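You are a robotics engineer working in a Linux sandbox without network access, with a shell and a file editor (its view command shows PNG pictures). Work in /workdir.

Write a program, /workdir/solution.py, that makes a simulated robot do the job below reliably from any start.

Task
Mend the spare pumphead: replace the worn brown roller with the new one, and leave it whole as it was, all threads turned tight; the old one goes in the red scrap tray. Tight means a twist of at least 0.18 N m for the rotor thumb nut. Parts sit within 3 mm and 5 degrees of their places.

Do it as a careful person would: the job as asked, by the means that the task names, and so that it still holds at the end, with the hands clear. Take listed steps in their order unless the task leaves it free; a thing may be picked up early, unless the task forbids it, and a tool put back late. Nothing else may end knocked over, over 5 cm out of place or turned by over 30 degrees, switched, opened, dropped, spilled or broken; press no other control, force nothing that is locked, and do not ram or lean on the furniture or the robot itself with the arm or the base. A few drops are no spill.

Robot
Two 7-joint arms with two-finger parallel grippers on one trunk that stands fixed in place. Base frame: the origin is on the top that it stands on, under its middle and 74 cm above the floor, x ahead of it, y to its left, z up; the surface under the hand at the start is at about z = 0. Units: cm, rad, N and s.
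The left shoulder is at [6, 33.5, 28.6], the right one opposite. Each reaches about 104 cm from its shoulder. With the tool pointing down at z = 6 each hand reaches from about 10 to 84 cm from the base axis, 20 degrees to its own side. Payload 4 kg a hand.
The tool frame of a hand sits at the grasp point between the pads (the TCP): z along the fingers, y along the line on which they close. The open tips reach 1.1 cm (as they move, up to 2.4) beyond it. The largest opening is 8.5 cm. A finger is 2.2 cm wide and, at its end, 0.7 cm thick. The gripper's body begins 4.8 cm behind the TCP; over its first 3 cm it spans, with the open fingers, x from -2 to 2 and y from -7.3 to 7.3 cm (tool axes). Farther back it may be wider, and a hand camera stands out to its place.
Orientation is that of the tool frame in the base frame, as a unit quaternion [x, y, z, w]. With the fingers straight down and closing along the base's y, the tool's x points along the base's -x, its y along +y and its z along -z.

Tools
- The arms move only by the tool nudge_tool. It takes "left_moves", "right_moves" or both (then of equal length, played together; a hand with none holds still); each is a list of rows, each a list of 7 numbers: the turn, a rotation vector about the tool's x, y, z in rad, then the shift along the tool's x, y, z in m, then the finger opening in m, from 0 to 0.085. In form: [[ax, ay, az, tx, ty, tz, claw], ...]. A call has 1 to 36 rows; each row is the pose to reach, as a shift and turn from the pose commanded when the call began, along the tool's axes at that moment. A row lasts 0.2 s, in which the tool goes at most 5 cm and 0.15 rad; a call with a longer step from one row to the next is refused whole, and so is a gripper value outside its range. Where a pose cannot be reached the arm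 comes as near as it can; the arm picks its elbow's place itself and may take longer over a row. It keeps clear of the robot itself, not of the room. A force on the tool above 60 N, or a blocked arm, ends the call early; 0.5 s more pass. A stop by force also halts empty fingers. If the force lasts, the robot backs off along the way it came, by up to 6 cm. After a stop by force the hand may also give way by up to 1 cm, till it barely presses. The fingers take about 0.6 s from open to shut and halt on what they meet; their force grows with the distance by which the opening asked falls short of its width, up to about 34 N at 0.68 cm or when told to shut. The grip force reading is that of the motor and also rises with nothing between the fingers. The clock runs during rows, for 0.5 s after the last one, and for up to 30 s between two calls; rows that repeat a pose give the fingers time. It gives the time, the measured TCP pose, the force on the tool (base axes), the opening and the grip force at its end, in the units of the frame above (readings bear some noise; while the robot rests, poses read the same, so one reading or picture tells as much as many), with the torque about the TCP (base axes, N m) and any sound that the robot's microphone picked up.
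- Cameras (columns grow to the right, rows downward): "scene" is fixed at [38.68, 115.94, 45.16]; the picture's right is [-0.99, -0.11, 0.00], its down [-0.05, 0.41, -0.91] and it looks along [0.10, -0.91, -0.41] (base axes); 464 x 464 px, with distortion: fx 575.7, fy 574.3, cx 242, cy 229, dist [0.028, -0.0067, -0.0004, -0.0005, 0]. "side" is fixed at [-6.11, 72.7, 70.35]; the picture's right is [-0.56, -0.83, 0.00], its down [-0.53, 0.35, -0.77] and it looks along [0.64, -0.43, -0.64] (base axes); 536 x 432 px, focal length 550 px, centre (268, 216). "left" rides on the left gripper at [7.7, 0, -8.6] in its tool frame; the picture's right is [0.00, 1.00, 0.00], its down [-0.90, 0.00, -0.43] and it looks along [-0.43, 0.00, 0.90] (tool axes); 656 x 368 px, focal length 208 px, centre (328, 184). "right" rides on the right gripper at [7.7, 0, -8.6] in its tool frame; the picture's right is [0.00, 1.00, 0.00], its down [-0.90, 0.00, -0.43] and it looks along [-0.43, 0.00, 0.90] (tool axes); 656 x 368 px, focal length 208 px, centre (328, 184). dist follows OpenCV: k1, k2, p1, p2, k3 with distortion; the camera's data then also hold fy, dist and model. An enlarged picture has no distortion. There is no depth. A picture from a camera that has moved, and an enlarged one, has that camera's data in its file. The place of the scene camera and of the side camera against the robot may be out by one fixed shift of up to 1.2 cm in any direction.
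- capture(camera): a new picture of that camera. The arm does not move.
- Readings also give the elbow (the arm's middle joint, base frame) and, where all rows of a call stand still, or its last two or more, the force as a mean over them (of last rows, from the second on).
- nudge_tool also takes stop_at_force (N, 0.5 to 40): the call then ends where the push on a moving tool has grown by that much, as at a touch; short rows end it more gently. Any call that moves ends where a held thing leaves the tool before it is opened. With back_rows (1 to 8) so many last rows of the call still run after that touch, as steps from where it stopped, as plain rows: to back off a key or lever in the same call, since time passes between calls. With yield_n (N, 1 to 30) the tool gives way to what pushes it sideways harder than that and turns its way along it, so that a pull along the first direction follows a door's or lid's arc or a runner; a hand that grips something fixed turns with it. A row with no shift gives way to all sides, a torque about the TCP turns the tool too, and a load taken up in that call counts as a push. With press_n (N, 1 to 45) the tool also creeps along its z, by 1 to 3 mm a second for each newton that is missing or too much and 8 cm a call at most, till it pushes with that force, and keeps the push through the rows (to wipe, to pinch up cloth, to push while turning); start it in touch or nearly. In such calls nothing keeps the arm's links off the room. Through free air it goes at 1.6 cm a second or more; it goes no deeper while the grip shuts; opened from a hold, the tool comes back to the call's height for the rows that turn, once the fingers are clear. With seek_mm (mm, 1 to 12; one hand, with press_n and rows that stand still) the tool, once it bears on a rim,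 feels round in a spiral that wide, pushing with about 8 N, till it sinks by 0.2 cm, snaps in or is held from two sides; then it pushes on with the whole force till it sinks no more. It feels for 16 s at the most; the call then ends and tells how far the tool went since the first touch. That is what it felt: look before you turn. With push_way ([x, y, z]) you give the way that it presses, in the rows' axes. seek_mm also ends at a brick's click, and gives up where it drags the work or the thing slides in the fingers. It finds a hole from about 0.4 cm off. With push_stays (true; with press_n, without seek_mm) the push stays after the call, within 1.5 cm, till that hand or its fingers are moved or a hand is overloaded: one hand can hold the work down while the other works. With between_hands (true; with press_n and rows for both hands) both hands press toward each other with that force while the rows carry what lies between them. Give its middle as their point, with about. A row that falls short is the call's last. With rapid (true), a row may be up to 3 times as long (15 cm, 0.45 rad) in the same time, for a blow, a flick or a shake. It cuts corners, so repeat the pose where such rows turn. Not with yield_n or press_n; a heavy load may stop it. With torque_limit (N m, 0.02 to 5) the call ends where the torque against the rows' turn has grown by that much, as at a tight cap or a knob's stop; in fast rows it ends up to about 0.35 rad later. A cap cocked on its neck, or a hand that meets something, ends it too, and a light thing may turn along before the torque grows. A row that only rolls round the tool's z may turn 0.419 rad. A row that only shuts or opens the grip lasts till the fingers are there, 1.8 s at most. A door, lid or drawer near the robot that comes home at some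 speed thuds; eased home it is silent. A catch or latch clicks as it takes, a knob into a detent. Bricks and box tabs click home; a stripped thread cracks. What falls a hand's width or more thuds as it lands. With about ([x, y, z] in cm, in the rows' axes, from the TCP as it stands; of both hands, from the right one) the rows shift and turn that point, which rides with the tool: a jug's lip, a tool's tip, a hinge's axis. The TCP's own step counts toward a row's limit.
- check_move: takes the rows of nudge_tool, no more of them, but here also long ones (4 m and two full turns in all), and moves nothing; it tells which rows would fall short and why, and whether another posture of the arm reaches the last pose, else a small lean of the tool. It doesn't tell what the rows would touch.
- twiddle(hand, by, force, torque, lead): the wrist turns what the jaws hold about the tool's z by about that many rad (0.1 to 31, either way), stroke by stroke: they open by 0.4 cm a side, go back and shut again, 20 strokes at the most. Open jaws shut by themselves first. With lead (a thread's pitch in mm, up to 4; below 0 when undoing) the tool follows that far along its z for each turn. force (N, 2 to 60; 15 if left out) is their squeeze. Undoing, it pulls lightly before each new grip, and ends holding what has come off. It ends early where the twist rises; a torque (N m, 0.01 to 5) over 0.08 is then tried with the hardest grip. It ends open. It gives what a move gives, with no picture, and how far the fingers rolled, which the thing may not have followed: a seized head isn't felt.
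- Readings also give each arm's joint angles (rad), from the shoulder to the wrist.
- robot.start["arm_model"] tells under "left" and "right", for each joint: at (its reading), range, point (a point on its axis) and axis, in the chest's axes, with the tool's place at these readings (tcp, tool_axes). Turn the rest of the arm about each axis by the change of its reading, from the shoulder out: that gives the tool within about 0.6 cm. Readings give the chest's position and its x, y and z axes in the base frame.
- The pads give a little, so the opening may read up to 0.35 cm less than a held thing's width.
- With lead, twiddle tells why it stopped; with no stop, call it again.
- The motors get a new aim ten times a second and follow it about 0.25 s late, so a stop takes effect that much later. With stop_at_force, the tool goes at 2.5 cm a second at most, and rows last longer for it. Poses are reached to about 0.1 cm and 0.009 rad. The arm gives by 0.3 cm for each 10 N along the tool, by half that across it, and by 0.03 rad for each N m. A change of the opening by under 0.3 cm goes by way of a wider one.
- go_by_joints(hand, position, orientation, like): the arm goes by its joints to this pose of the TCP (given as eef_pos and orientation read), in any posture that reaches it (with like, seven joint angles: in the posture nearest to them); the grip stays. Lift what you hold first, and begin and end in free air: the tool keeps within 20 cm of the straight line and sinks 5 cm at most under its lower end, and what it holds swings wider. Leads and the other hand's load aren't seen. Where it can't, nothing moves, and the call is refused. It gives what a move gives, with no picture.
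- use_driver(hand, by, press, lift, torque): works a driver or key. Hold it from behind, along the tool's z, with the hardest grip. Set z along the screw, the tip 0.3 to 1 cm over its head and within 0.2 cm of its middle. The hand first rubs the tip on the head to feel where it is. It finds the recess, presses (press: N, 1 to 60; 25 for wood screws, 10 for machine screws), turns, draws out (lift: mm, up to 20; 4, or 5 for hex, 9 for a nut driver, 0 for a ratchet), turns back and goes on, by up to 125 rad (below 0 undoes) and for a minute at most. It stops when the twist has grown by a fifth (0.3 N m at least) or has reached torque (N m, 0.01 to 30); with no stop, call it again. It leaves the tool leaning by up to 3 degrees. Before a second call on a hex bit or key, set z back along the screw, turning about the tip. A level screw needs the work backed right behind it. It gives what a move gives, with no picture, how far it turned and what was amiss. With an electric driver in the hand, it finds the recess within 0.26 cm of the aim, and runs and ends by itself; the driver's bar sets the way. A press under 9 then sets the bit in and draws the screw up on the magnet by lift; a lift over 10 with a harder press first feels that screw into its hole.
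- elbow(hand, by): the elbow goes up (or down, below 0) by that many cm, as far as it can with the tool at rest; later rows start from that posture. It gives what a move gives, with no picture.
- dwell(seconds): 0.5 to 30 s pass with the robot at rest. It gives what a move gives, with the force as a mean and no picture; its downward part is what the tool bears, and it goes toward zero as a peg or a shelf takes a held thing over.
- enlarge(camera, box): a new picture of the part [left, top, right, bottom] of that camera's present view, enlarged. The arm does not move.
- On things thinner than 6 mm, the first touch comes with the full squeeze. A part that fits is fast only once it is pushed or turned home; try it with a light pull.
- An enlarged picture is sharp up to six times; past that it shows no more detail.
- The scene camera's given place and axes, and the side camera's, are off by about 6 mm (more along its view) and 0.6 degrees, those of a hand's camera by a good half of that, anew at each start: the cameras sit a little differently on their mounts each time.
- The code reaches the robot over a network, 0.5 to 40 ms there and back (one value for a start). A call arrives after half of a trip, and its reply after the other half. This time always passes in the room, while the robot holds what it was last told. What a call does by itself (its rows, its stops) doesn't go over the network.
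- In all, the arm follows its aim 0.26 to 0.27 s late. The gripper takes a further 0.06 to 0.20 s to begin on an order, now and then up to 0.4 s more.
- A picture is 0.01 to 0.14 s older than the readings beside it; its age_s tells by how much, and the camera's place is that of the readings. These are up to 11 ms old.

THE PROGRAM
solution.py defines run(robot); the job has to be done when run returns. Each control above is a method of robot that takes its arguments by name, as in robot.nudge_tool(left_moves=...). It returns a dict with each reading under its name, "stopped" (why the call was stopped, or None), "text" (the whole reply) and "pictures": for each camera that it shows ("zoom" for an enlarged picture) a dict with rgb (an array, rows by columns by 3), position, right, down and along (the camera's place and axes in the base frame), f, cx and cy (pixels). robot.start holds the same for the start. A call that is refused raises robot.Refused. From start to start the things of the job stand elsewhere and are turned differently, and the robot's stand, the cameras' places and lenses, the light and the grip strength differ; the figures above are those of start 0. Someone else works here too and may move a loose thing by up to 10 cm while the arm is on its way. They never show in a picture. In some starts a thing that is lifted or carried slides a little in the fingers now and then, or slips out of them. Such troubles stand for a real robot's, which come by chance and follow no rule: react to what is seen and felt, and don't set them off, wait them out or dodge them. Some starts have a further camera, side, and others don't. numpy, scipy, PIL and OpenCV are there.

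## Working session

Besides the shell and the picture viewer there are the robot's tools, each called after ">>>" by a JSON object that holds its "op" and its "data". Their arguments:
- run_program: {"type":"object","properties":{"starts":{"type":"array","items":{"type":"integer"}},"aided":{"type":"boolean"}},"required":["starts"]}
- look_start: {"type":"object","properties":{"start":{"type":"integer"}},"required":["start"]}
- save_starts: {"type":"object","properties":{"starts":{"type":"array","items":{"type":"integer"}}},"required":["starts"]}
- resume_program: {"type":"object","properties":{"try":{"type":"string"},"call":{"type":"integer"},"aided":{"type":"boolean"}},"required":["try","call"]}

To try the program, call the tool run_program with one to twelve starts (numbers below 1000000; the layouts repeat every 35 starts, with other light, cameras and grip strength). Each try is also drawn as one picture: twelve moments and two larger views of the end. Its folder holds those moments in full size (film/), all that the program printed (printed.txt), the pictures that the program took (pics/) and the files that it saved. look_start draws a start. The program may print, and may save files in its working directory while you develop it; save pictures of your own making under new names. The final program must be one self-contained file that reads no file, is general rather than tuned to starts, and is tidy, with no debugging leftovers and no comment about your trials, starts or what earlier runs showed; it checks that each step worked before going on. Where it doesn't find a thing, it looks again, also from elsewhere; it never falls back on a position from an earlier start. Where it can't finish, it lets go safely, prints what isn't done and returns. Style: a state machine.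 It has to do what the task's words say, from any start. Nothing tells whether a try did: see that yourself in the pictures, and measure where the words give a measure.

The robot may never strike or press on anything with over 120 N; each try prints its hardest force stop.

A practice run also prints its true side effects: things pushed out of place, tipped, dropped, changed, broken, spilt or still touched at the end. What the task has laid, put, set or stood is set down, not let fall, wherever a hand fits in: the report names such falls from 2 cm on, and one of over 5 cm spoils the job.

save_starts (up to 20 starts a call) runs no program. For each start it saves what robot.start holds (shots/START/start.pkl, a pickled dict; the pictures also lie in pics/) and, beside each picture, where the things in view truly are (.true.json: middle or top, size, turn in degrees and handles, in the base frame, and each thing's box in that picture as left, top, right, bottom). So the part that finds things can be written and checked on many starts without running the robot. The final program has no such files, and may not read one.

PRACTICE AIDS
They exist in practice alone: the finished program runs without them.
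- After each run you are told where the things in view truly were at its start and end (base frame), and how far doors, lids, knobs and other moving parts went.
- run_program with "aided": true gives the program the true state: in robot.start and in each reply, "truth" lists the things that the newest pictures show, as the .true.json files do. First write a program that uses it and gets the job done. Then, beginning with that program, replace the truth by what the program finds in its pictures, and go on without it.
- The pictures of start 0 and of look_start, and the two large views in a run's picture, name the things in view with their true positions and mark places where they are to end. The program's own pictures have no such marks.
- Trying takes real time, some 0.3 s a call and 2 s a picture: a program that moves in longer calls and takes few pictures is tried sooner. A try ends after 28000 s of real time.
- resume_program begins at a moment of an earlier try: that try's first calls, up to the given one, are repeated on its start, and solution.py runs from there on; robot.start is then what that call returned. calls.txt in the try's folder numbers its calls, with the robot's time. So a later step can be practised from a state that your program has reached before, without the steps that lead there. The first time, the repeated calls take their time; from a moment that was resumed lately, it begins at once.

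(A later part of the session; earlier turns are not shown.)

```bash
cd /workdir && ls -la && wc -l src/*.py && cat mk.sh && cat src/a_geom.py src/b_view.py
```

```text
total 172
drwxr-xr-x 10 agent agent  4096 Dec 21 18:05 .
drwxr-xr-x 22 root  root   4096 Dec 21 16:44 ..
drwxr-xr-x  2 agent agent  4096 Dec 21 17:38 __pycache__
-rw-r--r--  1 agent agent  2705 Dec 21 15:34 base_dev.py
-rw-r--r--  1 agent agent  1900 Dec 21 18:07 dev.py
-rw-r--r--  1 agent agent   371 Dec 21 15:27 lib_dev.py
-rwxr-xr-x  1 agent agent   257 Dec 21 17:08 mk.sh
-rw-r--r--  1 agent agent   784 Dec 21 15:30 mont.py
drwxr-xr-x  4 agent agent  4096 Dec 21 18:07 old
drwxr-xr-x  2 agent agent  4096 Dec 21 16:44 pics
drwxr-xr-x 32 agent agent  4096 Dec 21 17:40 runs
-rw-r--r--  1 agent agent   743 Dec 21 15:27 sheet.py
drwxr-xr-x 37 agent agent  4096 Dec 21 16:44 shots
-rw-r--r--  1 agent agent 66823 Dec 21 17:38 solution.py
drwxr-xr-x  2 agent agent  4096 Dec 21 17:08 src
drwxr-xr-x  3 agent agent  4096 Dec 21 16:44 start0
-rw-r--r--  1 agent agent  1745 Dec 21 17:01 t1.py
-rw-r--r--  1 agent agent  3219 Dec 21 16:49 t2.py
-rw-r--r--  1 agent agent   282 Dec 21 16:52 t3.py
-rw-r--r--  1 agent agent  1794 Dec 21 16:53 t4.py
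-rw-r--r--  1 agent agent  1111 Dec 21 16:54 t5.py
-rw-r--r--  1 agent agent  2006 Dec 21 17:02 t6.py
-rw-r--r--  1 agent agent   943 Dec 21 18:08 t7.py
-rw-r--r--  1 agent agent   917 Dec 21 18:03 t8.py
-rw-r--r--  1 agent agent  1981 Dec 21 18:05 t9.py
-rw-r--r--  1 agent agent  1785 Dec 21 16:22 topdown.py
drwxr-xr-x  2 agent agent  4096 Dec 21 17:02 view
  117 src/a_geom.py
  119 src/b_view.py
  139 src/c_fit.py
  150 src/d_things.py
  223 src/e_hand.py
  194 src/f_scene.py
  554 src/g_job.py
   60 src/z_dev.py
 1556 total
#!/bin/bash
# mk.sh dev | final
cd /workdir
if [ "$1" = final ]; then cat src/[a-h]_*.py > solution.py; else cat src/[a-h]_*.py src/z_dev.py > solution.py; fi
python -m py_compile solution.py && wc -l solution.py; python -m pyflakes solution.py 2>/dev/null
"""Replaces the worn roller of the spare pumphead.

Lengths are in cm and angles in rad, in the base frame unless said otherwise.
A pose is [x, y, z, tilt about x, tilt about y, yaw] of the middle of a thing's foot.
A stance is [x, y, z, yaw, pitch] of a hand. The hand's frame sits at the TCP, with z toward
the wrist, y along the closing line and the camera on the side of -x.
"""
from collections import namedtuple
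from functools import cached_property

import cv2
import numpy as np
from scipy.optimize import least_squares
from scipy.spatial.transform import Rotation


class Trouble(Exception):
    """Something did not go as it should; the step may be tried again."""


# ---------------------------------------------------------------- geometry

UP = np.array([0.0, 0.0, 1.0])
TOOL_AXES = np.diag([-1.0, 1.0, -1.0])      # the tool's axes in the hand's frame

# An upright prism that takes up room: round unless it has few sides, and hollow if it has a bore.
Post = namedtuple("Post", "x y radius low high sides yaw bore", defaults=(360, 0.0, -np.inf))


def wrap(angle, period=2 * np.pi):
    return (angle + period / 2) % period - period / 2


def heading(angle):
    return np.array([np.cos(angle), np.sin(angle)])


def bearing(v):
    return float(np.arctan2(v[1], v[0]))


def at(xy, z):
    return np.array([xy[0], xy[1], z], float)


def apart(a, b):
    return float(np.hypot(a[0] - b[0], a[1] - b[1]))


def turn(rotvec):
    return Rotation.from_rotvec(rotvec).as_matrix()


def rotvec_of(axes):
    return Rotation.from_matrix(axes).as_rotvec()


def pose_at(xy, z=0.0, yaw=0.0):
    return np.array([xy[0], xy[1], z, 0.0, 0.0, yaw])


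def axes_of(pose):
    return turn([pose[3], pose[4], 0.0]) @ turn(pose[5] * UP)


def pose_from(place, axes):
    x, y, z = axes[:, 2]
    tilt = np.arctan2(np.hypot(x, y), z) * heading(bearing((-y, x)))
    return np.array([*place, *tilt, bearing((turn([*tilt, 0.0]).T @ axes)[:, 0])])


def tilt_of(pose):
    return float(np.hypot(pose[3], pose[4]))


def placed(points, pose):
    return points @ axes_of(pose).T + pose[:3]


def hand_axes(yaw, pitch):
    return turn(yaw * UP) @ turn([0.0, pitch, 0.0])


def tip_reach(opening):
    """How far the finger tips stand beyond the TCP at an opening."""
    return np.sqrt(5.715 ** 2 - (opening / 2 - 0.55) ** 2) - 3.255


def outside(points, post):
    """How far points lie outside a post, seen from above."""
    dx, dy = points[..., 0] - post.x, points[..., 1] - post.y
    radius = np.hypot(dx, dy)
    if post.sides < 12:
        radius = radius * np.cos(wrap(np.arctan2(dy, dx) - post.yaw, 2 * np.pi / post.sides))
    return np.maximum(radius - post.radius, post.bore - radius)


def rise_over(points, posts, margin=0.0):
    """How far a set of points has to rise to be clear of the table and of the posts under it."""
    ground = np.zeros(points.shape[:-1])
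    for post in posts:
        ground = np.maximum(ground, post.high * (outside(points, post) < margin))
    return (ground - points[..., 2]).max(-1)


def in_sight(points, eye, posts):
    """Which points none of the posts hides from the eye."""
    seen = np.ones(points.shape[:-1], bool)
    ray = eye - points + 1e-9
    for post in posts:
        ends = [np.clip((z - points[..., 2]) / ray[..., 2], 0, 1) for z in (post.low, post.high)]
        off = points[..., :2] - (post.x, post.y)
        nearest = np.clip(-(off * ray[..., :2]).sum(-1) / (ray[..., :2] ** 2).sum(-1), *ends)
        seen &= (ends[1] <= ends[0]) | (outside(points + nearest[..., None] * ray, post) > 0)
    return seen


# ---------------------------------------------------------------- pictures

# Colours are told against the table's, as logarithms, so that the light and the camera's cast drop out.
Tint = namedtuple("Tint", "red red_spread green green_spread darkest lightest")
TABLE = Tint(0.0, 0.13, 0.0, 0.06, -0.5, 9.0)
WHITE = Tint(0.29, 0.15, -0.01, 0.07, -0.15, 9.0)
STEEL = Tint(0.26, 0.18, 0.0, 0.08, -0.7, 9.0)
BLACK = Tint(0.28, 0.3, -0.01, 0.12, -9.0, -0.45)
BRASS = Tint(1.35, 0.8, 0.29, 0.22, -9.0, 9.0)
BROWN = Tint(0.94, 0.42, -0.03, 0.15, -9.0, 9.0)
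NAVY = Tint(-0.03, 0.22, -0.07, 0.07, -9.0, -0.3)
RED = Tint(1.2, 0.7, -0.46, 0.26, -9.0, 9.0)
GREEN = Tint(-0.04, 0.35, 0.55, 0.33, -9.0, 9.0)


def sample(image, pixels):
    grid = np.clip(pixels, -1e4, 1e4).astype(np.float32)
    grid = grid.reshape(-1, grid.shape[-2], 2)
    values = cv2.remap(image, grid, None, cv2.INTER_LINEAR, borderMode=cv2.BORDER_REPLICATE)
    return values.reshape(pixels.shape[:-1] + image.shape[2:])


class Camera:
    """A hand camera's place, axes and lens; the trim corrects how it sits on its mount."""

    def __init__(self, picture):
        u, _, vt = np.linalg.svd(np.array([picture[k] for k in ("right", "down", "along")], float).T)
        self.given_place, self.given_axes = np.array(picture["position"], float), u @ vt
        self.focal = float(picture["f"])
        self.middle = np.array([picture["cx"], picture["cy"]], float) - 0.5
        self.size = np.array(np.shape(picture["rgb"])[1::-1])
        self.trim = np.zeros(6)

    @property
    def place(self):
        return self.given_place + self.given_axes @ self.trim[:3]

    def refer_to(self, place, axes):
        """From now on the camera is told in this frame."""
        self.given_place, self.given_axes = (self.given_place - place) @ axes, axes.T @ self.given_axes

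    def local(self, points):
        return (points - self.place) @ (self.given_axes @ turn(self.trim[3:]))

    def project(self, points):
        local = self.local(points)
        return self.middle + self.focal * local[..., :2] / np.maximum(local[..., 2:], 1e-3)

    def scale(self, point):
        """Pixels per cm at a point."""
        return self.focal / max(self.local(point)[2], 1.0)


class View(Camera):
    """A picture by a hand camera, with the hand as it stood."""

    def __init__(self, picture, hand):
        super().__init__(picture)
        self.level = np.log(np.asarray(picture["rgb"], np.float32) + 12)
        self.trim, self.cast = hand.trim, hand.cast
        self.hand_axes, self.opening = hand.axes, hand.opening
        self.hand_place = self.given_place - hand.axes @ np.mean(hand.mounts, 0)
        self.slopes = {}

    def ride_with_hand(self):
        self.refer_to(self.hand_place, self.hand_axes)
        self.hand_place, self.hand_axes = np.zeros(3), np.eye(3)
        return self

    def sees(self, points):
        """Which points lie in the picture and are not behind the hand itself."""
        pixel = self.project(points)
        seen = ((pixel > 3) & (pixel < self.size - 4)).all(-1)
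        eye, local = ((p - self.hand_place) @ self.hand_axes for p in (self.place, points))
        eye[1], local[..., 1] = 0.0, np.abs(local[..., 1])
        ray = local - eye + 1e-9
        tip, half = tip_reach(self.opening), self.opening / 2
        for low, high in (([-1.3, half + 0.03, -tip - 0.2], [1.3, half + 1.5, 4.0]),
                          ([-2.2, half - 0.1, 3.4 - tip], [2.2, 7.8, 9.0]),
                          ([-2.5, -1.0, 4.4], [2.5, 5.0, 12.0])):
            a, b = (low - eye) / ray, (high - eye) / ray
            enter, leave = np.minimum(a, b).max(-1), np.maximum(a, b).min(-1)
            seen &= ~((enter < leave) & (enter < 1) & (leave > 0))
        return seen

    @cached_property
    def hues(self):
        """Red against blue, and green against both."""
        r, g, b = cv2.split(cv2.GaussianBlur(self.level, (0, 0), 0.8))
        return np.dstack([r - b, g - (r + b) / 2])

    @cached_property
    def brightness(self):
        """Brightness against that of the table nearby."""
        level = cv2.GaussianBlur(self.level.mean(2), (0, 0), 0.8)
        weight = self.hue_likeness(TABLE) * np.exp(2 * (level - level.max())) + 1e-6
        total, count = (cv2.blur(cv2.blur(image, (121, 121)), (121, 121)) for image in (weight * level, weight))
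        return level - total / count

    def hue_likeness(self, tint):
        off = (self.hues - self.cast - (tint.red, tint.green)) / (tint.red_spread, tint.green_spread)
        return np.exp(-(off ** 2).sum(2) ** 2).astype(np.float32)

    def likeness(self, tint):
        """How well each pixel has a tint, from 0 to 1."""
        within = np.minimum(self.brightness - tint.darkest, tint.lightest - self.brightness)
        return self.hue_likeness(tint) * np.clip(0.5 + 5 * within, 0, 1)

    def edge_strength(self, pixels, normals, blur):
        """The contrast of an edge with these normals at these pixels."""
        if blur not in self.slopes:
            level = cv2.GaussianBlur(self.level, (0, 0), blur)
            self.slopes[blur] = [cv2.Sobel(level, cv2.CV_32F, dx, 1 - dx, scale=(blur + 0.5) / 8) for dx in (1, 0)]
        gx, gy = (sample(slope, pixels) for slope in self.slopes[blur])
        nx, ny = normals[..., :1], normals[..., 1:]
        across, along = (np.linalg.norm(slope, axis=-1) for slope in (gx * nx + gy * ny, gy * nx - gx * ny))
        return np.maximum(across - 1.5 * along, 0)
```

```bash
cd /workdir && cat src/c_fit.py src/d_things.py
```

```text
# ---------------------------------------------------------------- outlines and their fit
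# An outline is a function that gives, for an eye in the thing's own frame, rows of [point, tangent].

def circle(radius, z, centre=(0.0, 0.0), count=36):
    a = (np.arange(count) + 0.5) * 2 * np.pi / count
    c, s, zero = np.cos(a), np.sin(a), np.zeros(count)
    return np.column_stack([centre[0] + radius * c, centre[1] + radius * s, zero + z, -s, c, zero])


def polygon(apothem, z, sides, count):
    rows = []
    for k in range(sides):
        out, along = heading(2 * np.pi * k / sides), heading(2 * np.pi * k / sides + np.pi / 2)
        for t in np.linspace(-0.85, 0.85, count) * apothem * np.tan(np.pi / sides):
            rows.append([*(apothem * out + t * along), z, *along, 0.0])
    return np.array(rows)


def contour(rim, low, high, eye):
    """Of an upright prism with this rim, the parts of its upper and lower edge that bound it."""
    facing = (eye[0] - rim[:, 0]) * rim[:, 4] - (eye[1] - rim[:, 1]) * rim[:, 3] > 0
    return np.vstack([rim[facing != (eye[2] > high)] + [0, 0, high, 0, 0, 0],
                      rim[facing == (eye[2] > low)] + [0, 0, low, 0, 0, 0]])


def drum(radius, low, high, eye):
    """The contour of an upright cylinder with eased edges."""
    rows = [contour(circle(radius - 0.04, 0.0), low + 0.03, high - 0.03, eye)]
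    distance = np.hypot(eye[0], eye[1])
    if distance > 1.5 * radius:
        for side in (-1, 1):
            flank = radius * heading(bearing(eye) + side * np.arccos(radius / distance))
            rows += [[*flank, z, 0, 0, 1] for z in np.arange(low + 0.2, high - 0.1, 0.3)]
    return np.vstack(rows)


def visible_outline(view, outline, pose, posts):
    """The outline's points that show in a view, in the thing's frame, and their normals in the picture."""
    axes = axes_of(pose)
    rows = outline((view.place - pose[:3]) @ axes)
    points = placed(rows[:, :3], pose)
    seen = view.sees(points) & in_sight(points, view.place, posts)
    tangents = (view.project(points + 0.01 * rows[:, 3:] @ axes.T) - view.project(points))[seen]
    tangents /= np.linalg.norm(tangents, axis=1, keepdims=True) + 1e-12
    return rows[seen, :3], tangents[:, ::-1] * (1, -1)


def support(strength):
    return strength ** 2 / (strength ** 2 + 0.025 ** 2)


def level_shifts(reach, step):
    ticks = np.arange(-np.ceil(reach / step), np.ceil(reach / step) + 1) * step
    return np.array([(x, y, 0.0) for x in ticks for y in ticks])


def search(views, outline, poses, reach, posts=(), rise=None):
    """Of these poses, each shifted level within a reach, the one whose outline lies best on the edges.

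    With rise, a function of a pose and its shifts, each trial is also set to the height that it tells."""
    scale = views[0].scale(poses[0][:3])
    step = max(reach / 14, (3.5 if rise else 1.5) / scale)
    blur = round(np.clip(0.6 * step * scale, 1, 4))
    level = level_shifts(reach, step)
    best, best_score = poses[0], 0.0
    for pose in poses:
        shifts = level + rise(pose, level)[:, None] * UP if rise else level
        scores = np.zeros(len(shifts))
        for view in views:
            points, normals = visible_outline(view, outline, pose, posts)
            if len(points) >= 12:
                pixels = view.project(placed(points, pose) + shifts[:, None])
                scores += support(view.edge_strength(pixels, normals, blur) / 2).mean(1)
        if scores.max() > best_score:
            best, best_score = pose + [*shifts[scores.argmax()], 0, 0, 0], scores.max()
    return best


def nearest_edges(view, pixels, normals, width):
    """Along each normal, the offset of the likeliest edge and the support that it gives."""
    offsets = np.arange(-np.ceil(width) - 1, np.ceil(width) + 1.1, 0.5)
    strength = view.edge_strength(pixels[:, None] + offsets[:, None] * normals[:, None], normals[:, None], 1)
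    left, mid, right = strength[:, :-2], strength[:, 1:-1], strength[:, 2:]
    worth = ((mid >= left) & (mid > right)) * np.sqrt(mid) * np.exp(-(offsets[1:-1] / width) ** 2)
    pick = (np.arange(len(pixels)), worth.argmax(1))
    between = (left - right)[pick] / np.minimum(2 * (left - 2 * mid + right)[pick], -1e-9)
    return offsets[1:-1][pick[1]] + 0.5 * np.clip(between, -1, 1), support(mid[pick]) * (worth[pick] > 0)


def edge_misses(view, outline, pose, free, posts, reach):
    """A row for each visible point: how far its edge is off, the edge's support, and how the free parts
    of the pose move the point. Lengths are in units of the width of the strip that is searched."""
    points, normals = visible_outline(view, outline, pose, posts)
    if len(points) < 12:
        return np.zeros((0, 2 + len(free)))
    pixels, width = view.project(placed(points, pose)), max(reach * view.scale(pose[:3]), 2.0)
    gap, weight = nearest_edges(view, pixels, normals, width)
    slopes = [((view.project(placed(points, pose + 1e-3 * np.eye(6)[k])) - pixels) * normals).sum(1) for k in free]
    return np.column_stack([gap / width, weight, *(1e3 * slope / width for slope in slopes)])


def fit(views, outline, pose, spread, posts=(), slack=0.2):
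    """Pulls an outline onto the edges; spread tells how far each part of the pose may be off (0: not at all).

    Gives the pose and the share of the outline that lies on edges."""
    free = np.flatnonzero(spread)
    stiffness = 0.4 / np.array(spread, float)[free] ** 2
    first, pose, share = pose, pose.copy(), 0.0
    for reach in np.append(np.geomspace(slack, 0.08, 4), 0.08):
        rows = np.vstack([edge_misses(view, outline, pose, free, posts, reach) for view in views])
        if len(rows) == 0:
            return pose, 0.0
        gap, weight, slope = rows[:, 0], rows[:, 1], rows[:, 2:]
        step = np.zeros(len(free))
        for _ in range(5):
            trust = weight / (1 + (2.5 * (gap - slope @ step)) ** 2) ** 2
            step = np.linalg.solve(slope.T * trust @ slope + np.diag(stiffness),
                                   slope.T @ (trust * gap) + stiffness * (first - pose)[free])
        pose[free] += step
        share = float(np.mean(weight * (np.abs(gap - slope @ step) < 0.7)))
    return pose, share


def fit_mount(views, outline, poses):
    """From the pose that one standing thing seems to have in each view: its true pose and the camera's trim."""
    points = [visible_outline(view, outline, pose, ())[0] for view, pose in zip(views, poses)]
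    marks = [view.project(placed(p, pose)) for view, p, pose in zip(views, points, poses)]

    def misses(values):
        rows = [values[3:] / [0.25, 0.25, 0.6, 0.005, 0.005, 0.005]]
        for view, p, mark in zip(views, points, marks):
            view.trim = values[3:]
            rows.append(0.2 * (view.project(placed(p, pose_at(values, 0.0, values[2]))) - mark).ravel())
        return np.concatenate(rows)

    values = least_squares(misses, [*poses[0][[0, 1, 5]], *np.zeros(6)], loss="soft_l1", x_scale="jac").x
    return pose_at(values, 0.0, values[2]), values[3:]


# ---------------------------------------------------------------- the things

PIN_CIRCLE, PIN_TOP, SHAFT_TOP = 2.1, 6.5, 8.5
THIRD = 2 * np.pi / 3


class Part:
    """A turned part of the pumphead: its shape, how it is gripped and mounted, and where it is."""

    def __init__(self, name, tint, drum, grip, seat, entry, foot=None, bore=0.35, holes=(), rims=()):
        self.name, self.tint = name, tint
        self.radius, self.low, self.high = drum     # the drum that the fingers take
        self.foot = foot or self.radius             # its radius below the drum
        self.girth = max(self.foot, self.radius)
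        self.even = self.low == 0                   # both its ends are alike
        self.bore, self.holes, self.rims = bore, holes, rims
        self.grip = grip            # the TCP's height over its foot
        self.seat = seat            # its foot's height when mounted
        self.entry = entry          # its foot's height where it meets what it is mounted on
        self.pose = None
        self.mounted = False
        self.home = None            # its pose on the pumphead, in the pumphead's frame

    def outline(self, eye, holes=False):
        rows = [drum(self.radius, self.low, self.high, eye)]
        if self.bore and not 0 < eye[2] < self.high:
            centres = [(0.0, 0.0), *(self.holes if holes else ())]
            rows += [circle(self.bore, self.high * (eye[2] > 0), centre, 14) for centre in centres]
        for rim in (circle(radius, z, count=20) for radius, z in self.rims):
            rows.append(rim[in_sight(rim[:, :3], eye, [Post(0, 0, self.radius + 0.1, self.low, self.high)])])
        return np.vstack(rows)

    def outline_with_holes(self, eye):
        return self.outline(eye, holes=True)

    def shell(self, inset=0.0):
        """Points on its surface."""
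        rings = [(self.foot, z) for z in np.linspace(0, self.low, int(self.low / 2.5) + 2)]
        rings += [(self.radius, (self.low + self.high) / 2), (self.radius, self.high)]
        rings += [(self.radius / 2, 0.0)] * (self.radius > 2)
        return np.vstack([circle(radius - inset, z, count=int(4 * radius) + 6)[:, :3] for radius, z in rings])

    def middle(self, pose):
        """The middle of the drum."""
        return placed((self.low + self.high) / 2 * UP, pose)

    def width(self, axis):
        """Its width between the fingers, with its axis as given in the hand's frame."""
        return self.high if abs(axis[1]) > 0.7 else 2 * self.radius

    def posts(self, pose):
        if tilt_of(pose) > 0.3:
            points = placed(self.shell(), pose)
            return [Post(*points.mean(0)[:2], np.hypot(self.girth, self.high / 2), 0, points[:, 2].max())]
        x, y, z = pose[:3]
        return [Post(x, y, self.foot, z, z + self.low), Post(x, y, self.radius, z + self.low, z + self.high)]


def make_parts():
    holes = [PIN_CIRCLE * heading(k * THIRD) for k in range(3)]
    return (Part("cover", NAVY, (1.4, 7.0, 9.0), grip=9.7, seat=3.0, entry=4.0, foot=4.75, bore=0.0,
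                 rims=((4.7, 6.87), (4.4, 0.0))),
            Part("thumb nut", BLACK, (1.26, 0.7, 1.7), grip=2.7, seat=7.8, entry=SHAFT_TOP, foot=0.9, bore=0.3),
            Part("collar", BRASS, (1.1, 0.0, 1.2), grip=2.65, seat=6.6, entry=SHAFT_TOP),
            Part("disc", STEEL, (2.8, 0.0, 0.6), grip=2.1, seat=6.0, entry=SHAFT_TOP, holes=holes),
            Part("worn roller", BROWN, (1.0, 0.0, 2.4), grip=3.5, seat=3.5, entry=PIN_TOP),
            Part("new roller", WHITE, (1.0, 0.0, 2.4), grip=3.5, seat=3.5, entry=PIN_TOP))


def body_outline(eye):
    """The pumphead's square plate and eight-sided body."""
    rows = np.vstack([polygon(6.4, 1.0, 4, 16), contour(polygon(5.24, 0.0, 8, 7), 1.0, 2.95, eye)])
    return rows[in_sight(rows[:, :3], eye, [Post(0, 0, 5.1, 1.0, 2.9), Post(0, 0, 3.1, 3.0, 6.6)])]


def whole_outline(eye):
    """The same with the disc and the cover's knob."""
    rows = np.vstack([body_outline(eye), circle(2.8, 6.53)])
    return np.vstack([rows[in_sight(rows[:, :3], eye, [Post(0, 0, 1.5, 7.0, 12.1)])], drum(1.4, 10.05, 12.0, eye)])


# ---------------------------------------------------------------- the table

class Chart:
    """The table from above: how far it goes and where it is bare."""

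    CELL = 0.5

    def __init__(self):
        self.grid = np.dstack(np.meshgrid(np.arange(-15, 95, self.CELL), np.arange(-95, 95, self.CELL), indexing="ij"))
        self.bare = np.zeros(self.grid.shape[:2], bool)
        self.top = np.zeros(self.grid.shape[:2], bool)

    def distances(self, xy):
        return np.linalg.norm(self.grid - np.asarray(xy)[:2], axis=2)

    def laid_out(self, view, image, z, posts=()):
        """A picture laid on the level z, and where it shows something other than the hand and the posts."""
        eye, points = view.place, np.dstack([self.grid, np.full(self.top.shape, float(z))])
        seen = view.sees(points) & (self.distances(eye) < 2.2 * (eye[2] - z))
        seen[seen] = in_sight(eye + (points[seen] - eye) * eye[2] / (eye[2] - z), eye, posts)
        return sample(image, view.project(points)), seen

    def cast_of(self, view):
        """The table's hue in a view: the commonest one in front of the robot."""
        hues, seen = self.laid_out(view, view.hues, 0.0)
        hues = hues[seen & (self.distances((20, 0)) < 35)]
        if len(hues) < 400:
            raise Trouble("the table is not in view")
        trials = hues[::len(hues) // 200]
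        near = [(np.abs(hues - trial) < (0.05, 0.025)).all(1) for trial in trials]
        return hues[max(near, key=np.sum)].mean(0)

    def add(self, view, posts=(), renew=False):
        like, seen = self.laid_out(view, view.likeness(TABLE), 0.0, posts)
        self.bare = np.where(seen, like > 0.5, self.bare) if renew else self.bare | (seen & (like > 0.5))
        solid = cv2.morphologyEx((self.bare | self.top).astype(np.uint8), cv2.MORPH_OPEN, np.ones((7, 7), np.uint8))
        patches = cv2.findContours(solid, cv2.RETR_EXTERNAL, cv2.CHAIN_APPROX_SIMPLE)[0]
        if patches:
            hull = cv2.convexHull(max(patches, key=cv2.contourArea))
            self.top = cv2.fillConvexPoly(np.zeros_like(solid), hull, 1) > 0

    def within(self, inner, outer):
        size = int(outer / self.CELL)
        radii = np.hypot(*np.mgrid[-size:size + 1, -size:size + 1]) * self.CELL
        return ((radii >= inner) & (radii <= outer)).astype(np.float32)

    def sightings(self, view, image, radius, z, posts=(), count=3):
        """The likeliest places on the table of a patch of this radius in a likeness picture."""
        like, seen = self.laid_out(view, image, z, posts)
        like, seen = like * seen, seen.astype(np.float32)
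        core, ring = self.within(0, 0.85 * radius), self.within(1.6 * radius + 0.5, 1.6 * radius + 2.5)
        score = cv2.filter2D(like, -1, core / core.sum())
        score -= cv2.filter2D(like, -1, ring) / (cv2.filter2D(seen, -1, ring) + 1)
        score *= self.top
        places = []
        while len(places) < count and score.max() > 0.2:
            place = self.grid[np.unravel_index(score.argmax(), score.shape)]
            score[self.distances(place) < 2 * radius + 1] = 0
            for _ in range(3):
                weight = like * (self.distances(place) < 1.6 * radius + 0.5) + 1e-12
                place = np.tensordot(weight, self.grid, 2) / weight.sum()
            places.append(place)
        return places

    def room(self, mask):
        """Each cell's distance from the edge of a mask."""
        return cv2.distanceTransform(mask.astype(np.uint8), cv2.DIST_L2, 5) * self.CELL
```

```bash
cd /workdir && cat src/e_hand.py src/f_scene.py
```

```text
# ---------------------------------------------------------------- the hands

TRAVEL = 16.0       # the TCP's height on the way, with nothing in the fingers
MAX_TWIST = 2.45    # how far the wrist is turned either way from its middle
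ROOM = 1.6          # how much wider than a part the fingers open


def raised(stance, by):
    return stance + [0, 0, by, 0, 0]


def hand_balls(opening):
    """The hand as balls [x, y, z, radius] in its own frame: fingers, links, body, camera, wrist."""
    half, tip = opening / 2, tip_reach(opening)
    side = np.array([[-0.6, half + 0.4, 0.5 - tip, 0.5], [0.6, half + 0.4, 0.5 - tip, 0.5],
                     [0, half + 0.6, 2.2 - tip, 1.0], [0, half + 1.5, 5.2 - tip, 1.9],
                     [0, 5.4, 7.5, 2.0], [-6, 2.5, 16, 2.5]])
    return np.vstack([side, side * [1, -1, 1, 1], [-8.3, 0, 10.1, 2.3], [3.7, 0, 10.5, 2.3],
                      [[0, 0, z, 4.6] for z in (11, 18, 25, 32)]])


def lowest(stance, balls, posts, margin=0.0):
    """The least height of a stance at which these balls stay over the table and the posts."""
    undersides = stance[:3] + balls[:, :3] @ hand_axes(*stance[3:]).T - balls[:, 3:] * UP
    return stance[2] + rise_over(undersides, posts, margin + balls[:, 3])


def crowding(stance, balls, posts):
    """A cost that grows as these balls come near the posts."""
    centres = stance[:3] + balls[:, :3] @ hand_axes(*stance[3:]).T
    gaps = np.array([np.hypot(np.maximum(outside(centres, post), 0), np.maximum(centres[:, 2] - post.high, 0))
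                     for post in posts]) - balls[:, 3]
    return float((np.maximum(2 - gaps.min(1), 0) ** 2).sum())


class Hand:
    """One arm with its gripper and camera."""

    def __init__(self, robot, side):
        self.robot, self.side, self.reading = robot, side, robot.start
        model = robot.start["arm_model"][side]
        self.shoulder = at(model["point"][0], model["point"][1][2]) + robot.start["chest position"]
        self.wrist_sense = -np.sign(np.dot(model["axis"][6], model["tool_axes"][2]))
        self.aim = self.place, self.axes    # the pose that the arm is believed to be told
        self.gap = 8.5                      # the opening that the fingers are told
        self.sounds = ""
        self.camera = Camera(robot.start["pictures"][side])
        self.camera.refer_to(self.place, self.axes)
        self.mounts = [self.camera.given_place]     # the camera's place on the hand, as each picture gives it
        self.trim, self.cast, self.calibrated = np.zeros(6), None, False
        _, azimuth, _, twist, _ = self.polar(self.stance)
        self.lookout = self.from_polar([30.0, azimuth, 51.0, np.clip(twist, -2.6, 2.6), 0.0])
        self.porch = self.from_polar([32.0, azimuth, 46.0, 0.0, 0.0])       # on the way to the rest
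        self.rest = self.from_polar([58.0, azimuth, 85.0, 0.0, 1.4])        # over the other arm's way

    def read(self, name):
        return np.array(self.reading[f"{self.side}_{name}"], float)

    @property
    def place(self):
        return self.read("eef_pos")

    @property
    def axes(self):
        return Rotation.from_quat(self.read("orientation")).as_matrix() @ TOOL_AXES

    @property
    def opening(self):
        return float(self.read("gripper_width"))

    @property
    def stance(self):
        place, axes = self.aim
        by_wrist = bearing(place - self.shoulder) + np.pi + self.wrist_sense * self.read("joint angles")[6]
        yaw = by_wrist + wrap(bearing((axes[1, 1], -axes[0, 1])) - by_wrist)
        return np.array([*place, yaw, np.arctan2(-axes[2, 0], axes[2, 2])])

    @property
    def twist(self):
        return self.polar(self.stance)[3]

    @property
    def parked(self):
        return self.place[2] > self.lookout[2] + 5

    # Ways are laid out as [radius, azimuth, z, twist, pitch] round the shoulder,
    # so that they keep their distance from it and the wrist stays within its range.

    def polar(self, stance):
        azimuth = bearing(stance[:3] - self.shoulder)
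        return np.array([apart(stance, self.shoulder), azimuth, stance[2], stance[3] - azimuth - np.pi, stance[4]])

    def from_polar(self, polar):
        radius, azimuth, z, twist, pitch = polar
        return np.array([*(self.shoulder[:2] + radius * heading(azimuth)), z, twist + azimuth + np.pi, pitch])

    def unwound(self, stance):
        """The same stance with the wrist turned least."""
        twist = self.polar(stance)[3]
        return stance + [0, 0, 0, wrap(twist) - twist, 0]

    def over(self, xy, z, twist=None):
        """An upright stance as near over a place as the arm easily gets."""
        twist = np.clip(self.twist, -2.0, 2.0) if twist is None else twist
        offset = np.asarray(xy)[:2] - self.shoulder[:2]
        return self.from_polar([np.clip(np.linalg.norm(offset), 23, 62), bearing(offset), z, twist, 0.0])

    def spans(self, stance):
        """Whether the wrist's distance from the shoulder and its twist are within the arm's range."""
        wrist = stance[:3] + 31 * hand_axes(*stance[3:])[:, 2]
        return 24.0 < np.linalg.norm(wrist - self.shoulder) < 71.5 and abs(self.polar(stance)[3]) <= MAX_TWIST + 0.01

    def way(self, stances, pace, turn_pace=0.13):
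        """The stances, a row apart, that lead from the present one through these."""
        corners, way = [self.polar(stance) for stance in (self.stance, *stances)], []
        for a, b in zip(corners, corners[1:]):
            d = b - a
            length, angle = np.linalg.norm([d[0], d[1] * max(a[0], b[0]), d[2]]), np.hypot(d[1] + d[3], d[4])
            shares = np.linspace(0, 1, int(max(length / pace, angle / turn_pace)) + 2)[1:]
            way += [self.from_polar(a + share * d) for share in shares]
        return way

    def poses(self, stances, pace, turn_pace=0.13):
        return [(stance[:3], hand_axes(*stance[3:])) for stance in self.way(stances, pace, turn_pace)]

    def corners_to(self, stance, height):
        """The corners of a way that crosses at a height or more and ends over a stance."""
        here, there = self.stance, raised(stance, max(height - stance[2], 0))
        if self.parked:
            return [self.porch, there]
        return [raised(here, height - here[2]), there] if here[2] < height - 1 else [there]

    def rows(self, poses):
        place, tool = self.aim[0], self.aim[1] @ TOOL_AXES
        rows, last = [], np.zeros(3)
        for there, axes in poses:
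            short = rotvec_of(tool.T @ axes @ TOOL_AXES)
            long = short * (1 - 2 * np.pi / (np.linalg.norm(short) + 1e-9))
            last = long if np.linalg.norm(long - last) < np.linalg.norm(short - last) - 1 else short
            rows.append([*last.tolist(), *((there - place) @ tool / 100).tolist(), self.gap / 100])
        return {f"{self.side}_moves": rows}

    def can_reach(self, stance, height=TRAVEL):
        poses = self.poses(self.corners_to(stance, height) + [stance], 14.0, 0.45)
        return "short" not in self.robot.check_move(**self.rows(poses[-36:]))["text"]

    def take_reading(self, reading):
        self.reading = reading
        self.aim = self.place, self.axes
        self.sounds += f" {reading.get('heard', '')}"
        return reading["stopped"]

    def play(self, poses, **options):
        """Runs rows through these poses; gives why the call was stopped, if it was."""
        stopped = self.take_reading(self.robot.nudge_tool(**self.rows(poses), **options))
        if not stopped and "press_n" not in options and np.linalg.norm(self.place - poses[-1][0]) < 1.0:
            self.aim = poses[-1]
        return stopped

    def go(self, *stances, pace=3.5):
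        """A move through free air. Half of what it misses by is taken as a bias and made up for in the next."""
        poses = self.poses(stances, pace)
        for first in range(0, len(poses), 22):
            place, axes = poses[first:first + 22][-1]
            stopped = self.play(poses[first:first + 22])
            miss, turned = self.place - place, rotvec_of(self.axes @ axes.T)
            if stopped or np.linalg.norm(miss) > 1.0 or np.linalg.norm(turned) > 0.08:
                self.aim = self.place, self.axes
                raise Trouble(f"the {self.side} hand did not get to its place ({stopped or 'it fell short'})")
        self.aim = place + 0.5 * miss, turn(0.4 * turned) @ axes

    def travel(self, stance, height=TRAVEL):
        self.go(*self.corners_to(stance, height))
        out, elbow = heading(bearing(self.place - self.shoulder)), self.read("elbow") - self.shoulder
        if abs(out[0] * elbow[1] - out[1] * elbow[0]) > 15:
            self.take_reading(self.robot.elbow(hand=self.side, by=15))

    def settle(self, stance):
        for _ in range(3):
            self.go(stance, pace=1.5)
            if np.linalg.norm(self.place - stance[:3]) < 0.1:
                return

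    def feel(self, rise, pace, force):
        """A move straight up or down that ends at a touch; tells whether it was ended."""
        place, axes = self.aim
        heights = np.linspace(0, rise, min(int(abs(rise) / pace), 35) + 2)[1:]
        return bool(self.play([(place + z * UP, axes) for z in heights], stop_at_force=force))

    def seek(self, width_mm):
        """Presses down and feels round for the hole."""
        down = -UP @ self.aim[1] @ TOOL_AXES
        self.play([self.aim] * 4, press_n=8, seek_mm=width_mm, push_way=down.tolist())

    def set_fingers(self, gap):
        self.gap = min(gap, 8.5)
        self.play([self.aim] * 2)

    def twiddle(self, **options):
        stopped = self.take_reading(self.robot.twiddle(hand=self.side, **options))
        self.gap = 0.0 if self.read("gripper_force") > 5 else self.opening
        return stopped or ""

    def park(self):
        if np.linalg.norm(self.place - self.rest[:3]) > 2.0:
            self.go(*self.corners_to(self.porch, TRAVEL), self.rest)

    def view_of(self, picture):
        self.mounts.append((picture["position"] - self.place) @ self.axes)
        return View(picture, self)

    def look(self):
        return self.view_of(self.robot.capture(camera=self.side)["pictures"][self.side])

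    def look_at(self, point, half):
        """An enlarged picture of what lies within half of a point."""
        local, size = (point - self.place) @ self.axes, self.camera.size
        reach = np.clip(half * self.camera.scale(local), 30, size[1] / 2)
        middle = np.clip(self.camera.project(local), reach, size - reach)
        box = [int(v) for v in (*(middle - reach), *(middle + reach))]
        return self.view_of(self.robot.enlarge(camera=self.side, box=box)["pictures"]["zoom"])


# ---------------------------------------------------------------- what is known of the bench

LEANING = 0.2       # the tilt from which a part no longer counts as upright
SURE = 0.68         # the score from which a part counts as seen


def widened(posts, margin):
    return [post._replace(radius=post.radius + margin) for post in posts]


class Bench:
    """Where the things are, and the looks that tell it."""

    def __init__(self, hands):
        self.hands, self.chart = hands, Chart()
        self.cover, self.nut, self.collar, self.disc, self.worn, self.new = self.parts = make_parts()
        self.head = None            # the pumphead's pose
        self.pins = []              # the three rollers' homes
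        self.scrap = None           # the middles of the red and the green tray
        self.spares = None

    def robot_posts(self):
        return [Post(*hand.shoulder[:2], 5.5, 0, 45) for hand in self.hands] + [Post(0, 0, 5.5, 0, 60)]

    def head_posts(self):
        """The plate, the body, the rotor with its ring and shaft, the pins and the sound rollers."""
        if self.head is None:
            return []
        x, y, yaw = self.head[[0, 1, 5]]
        posts = [Post(x, y, 6.4, 0, 1.0, 4, yaw), Post(x, y, 5.24, 0, 3.0, 8, yaw), Post(x, y, 3.1, 0, 3.5),
                 Post(x, y, 4.35, 0, 4.0, bore=3.65), Post(x, y, 0.3, 0, SHAFT_TOP)]
        for home in self.pins:
            x, y, _ = placed(home[:3], self.head)
            posts += [Post(x, y, 0.3, 0, PIN_TOP)] + [Post(x, y, 1.0, 0, 5.9)] * (home is not self.worn.home)
        return posts

    def part_posts(self, but=None):
        return [post for part in self.parts if part is not but and part.pose is not None
                for post in part.posts(part.pose)]

    def solids(self, but=None):
        """What a part can rest on."""
        floors = [Post(*xy, 5.5, 0, 0.4) for xy in (self.scrap, self.spares) if xy is not None]
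        return self.head_posts() + self.part_posts(but) + floors

    def obstacles(self, but=None):
        """The same with the trays' rims."""
        trays = ((self.scrap, 7.8, 2.8), (self.spares, 6.7, 1.2))
        return self.solids(but) + [Post(*xy, radius, 0, top) for xy, radius, top in trays if xy is not None]

    def seat_of(self, part):
        return pose_from(placed(part.home[:3], self.head), axes_of(self.head) @ axes_of(part.home))

    def is_seated(self, part, pose):
        return np.linalg.norm(pose[:3] - self.seat_of(part)[:3]) < 0.3 and tilt_of(pose) < 0.08

    def place_head(self, pose):
        self.head = pose
        for part in self.parts:
            if part.mounted:
                part.pose = self.seat_of(part)

    def set_mounted(self, part, home=None):
        part.home = part.home if home is None else home
        part.mounted, part.pose = True, self.seat_of(part)

    def free_spot(self, part, hands):
        """A bare place for a part, near the pumphead, with room for the fingers and easy to reach."""
        chart = self.chart
        free = chart.bare & chart.top
        for post in self.obstacles(but=part) + widened(self.robot_posts(), 6.0):
            free &= outside(chart.grid, post) > 0
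        room = chart.room(free) - part.girth
        cost = chart.distances(self.head) + 4 * np.maximum(7 - room, 0) + 1000 * (room < 2.5)
        cost += 2 * np.maximum(14 - chart.room(chart.top), 0)
        for hand in hands:
            radius = chart.distances(hand.shoulder)
            cost += 3 * np.maximum(np.abs(radius - 46) - 14, 0) + 1000 * (np.abs(radius - 47) > 21)
        if cost.min() > 1000:
            raise Trouble(f"there is no room to set the {part.name} down")
        return chart.grid[np.unravel_index(cost.argmin(), cost.shape)]

    # ---- looking for the pumphead and the trays

    def overview(self, hand, posts=()):
        view = hand.look()
        if hand.cast is None:
            view.cast = hand.cast = self.chart.cast_of(view)
        self.chart.add(view, self.robot_posts() + self.head_posts() + self.part_posts() + list(posts),
                       renew=self.head is not None and view.place[2] < 45)
        return view

    def see_head(self, hand, poses, reach, posts=()):
        """A close look for the pumphead near one of these poses."""
        views = [hand.look_at(poses[0][:3] + 2 * UP, 8.5 + reach)]
        posts = list(posts) + [Post(*poses[0][:2], 1.5, 7.0, 12.1 if self.cover.mounted else 9.5)]
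        pose = search(views, body_outline, poses, reach, posts)
        pose, share = fit(views, body_outline, pose, [1, 1, 0 if hand.calibrated else 0.5, 0, 0, 0.1], posts, 0.3)
        return pose if share > 0.5 else None

    def spot_head(self, hand, view):
        other = 1 - view.likeness(TABLE) - view.hue_likeness(RED) - view.hue_likeness(GREEN)
        yaw = 0.0 if self.head is None else self.head[5]
        for xy in self.chart.sightings(view, other, 6.0, 1.5, self.robot_posts()):
            pose = self.see_head(hand, [pose_at(xy, 0, yaw + a) for a in np.linspace(-0.75, 0.75, 16)], 3.0)
            if pose is not None:
                return pose_at(pose, 0.0, pose[5])
        return None

    def spot_tray(self, _, view, tint=RED):
        places = self.chart.sightings(view, view.likeness(tint), 5.0, 1.0, count=1)
        return places[0] if places else None

    def share_of(self, tint, views, points, posts=()):
        """How many of these points, of those in sight, have a tint's hue."""
        likeness = [0.0]
        for view in views:
            seen = view.sees(points) & in_sight(points, view.place, posts)
            likeness += list(sample(view.hue_likeness(tint), view.project(points))[0, seen])
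        return float(np.mean(likeness))

    def red_round(self, hand, xy, radius, posts):
        """How much of a ring round a place lies in the scrap tray."""
        ring = circle(radius, 0.4, xy)[:, :3]
        return self.share_of(RED, [hand.look_at(at(xy, 0.4), radius + 1.5)], ring, posts)

    # ---- looking for the parts

    def judge(self, views, part, pose, spread, posts=()):
        """Fits a part near a pose. Gives the pose, and how well outline and colour bear it out."""
        pose, share = fit(views, part.outline, pose, [*spread, 0.0], posts)
        if part.holes:
            spins = [pose + [0, 0, 0, 0, 0, a] for a in np.arange(-THIRD / 2, THIRD / 2, 0.06)]
            pose = search(views, part.outline_with_holes, spins, 0.05, posts)
            pose, share = fit(views, part.outline_with_holes, pose, [*spread, 0.1], posts)
        body = placed(circle(0.6 * part.radius, part.high - 0.2, count=24)[:, :3], pose)
        return pose, share * min(1.0, 0.3 + 2 * self.share_of(part.tint, views, body, posts))

    def rises(self, part, pose, shifts):
        """How far a part has to rise from a pose, at each of these shifts, to rest on what is under it."""
        posts = [post for post in self.solids(but=part) if apart(post, pose) < post.radius + part.high + 8]
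        return rise_over(placed(part.shell(inset=0.15), pose) + shifts[:, None], posts)

    def tilted(self, part, xy, tilt, count):
        """Poses of a part on the table with this tilt, toward so many sides, and its drum over a place."""
        poses, yaw = [], 0.0 if part.pose is None else part.pose[5]
        for side in np.arange(count) * 2 * np.pi / count:
            pose = np.array([0.0, 0.0, 0.0, *(tilt * heading(side)), yaw])
            pose[:2] = xy[:2] - part.middle(pose)[:2]
            pose[2] = rise_over(placed(part.shell(), pose), [post for post in self.solids(part) if post.high < 0.5])
            poses.append(pose)
        return poses

    def resting_poses(self, part, xy):
        """The ways in which a part can stand or lie on the table, in groups of one kind each."""
        kinds = [(0.0, 1)] + [(np.pi, 1)] * (part is self.nut) + [(np.pi / 2, 24)] * (part is not self.disc)
        return [self.tilted(part, xy, tilt, count) for tilt, count in kinds]

    def see_part(self, hand, part, groups, reach):
        """A close look for a part near these groups of poses. Gives its pose, or None."""
        views = [hand.look_at(part.middle(groups[0][0]), part.girth + reach + 1.5)]
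        posts, best, best_score = self.solids(but=part), None, SURE
        for poses in groups:
            tilt = 0.15 if LEANING < tilt_of(poses[0]) < 3.0 else 0.0
            start = search(views, part.outline, poses, reach, posts)
            pose, score = self.judge(views, part, start, [1, 1, 0.03 if hand.calibrated else 0.5, tilt, tilt], posts)
            if score > best_score:
                best, best_score = pose + [0, 0, part.middle(start)[2] - part.middle(pose)[2], 0, 0, 0], score + 0.03
        return best

    def spot_part(self, hand, view, part):
        """Looks for a part that lies free on the table."""
        posts = self.robot_posts() + widened(self.head_posts() + self.part_posts(but=part), 0.5)
        for xy in self.chart.sightings(view, view.likeness(part.tint), part.radius, (part.low + part.high) / 2, posts):
            pose = self.see_part(hand, part, self.resting_poses(part, xy), max(1.5, 0.35 * part.high))
            if pose is not None:
                return pose
        return None

    def comb(self, views, part, centre):
        """Looks in several views for a part that rests in any pose on or against the things round a place."""
        step = np.clip(0.5 / np.hypot(part.girth, part.high / 2), 0.2, 0.35)
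        most = np.pi / 2 + np.pi / 2 * (part is self.nut)
        tilts = np.linspace(0, most, int(most / step) + 1)
        poses = [pose for tilt in tilts for pose in self.tilted(part, centre, tilt, 1 + int(2 * np.pi * np.sin(tilt) / step))]
        starts = [] if part.home is None else [self.seat_of(part)]
        for shift in level_shifts(8.0, 5.0)[level_shifts(8.0, 5.0).__abs__().sum(1) < 16]:
            starts.append(search(views, part.outline, [pose + [*shift, 0, 0, 0] for pose in poses], 2.4,
                                 rise=lambda pose, shifts: self.rises(part, pose, shifts)))
        pose, score = max((self.judge(views, part, start, [0.5, 0.5, 0.5, 0.2, 0.2], self.solids(but=part))
                           for start in starts), key=lambda result: result[1])
        return pose if score > 0.55 else None
```

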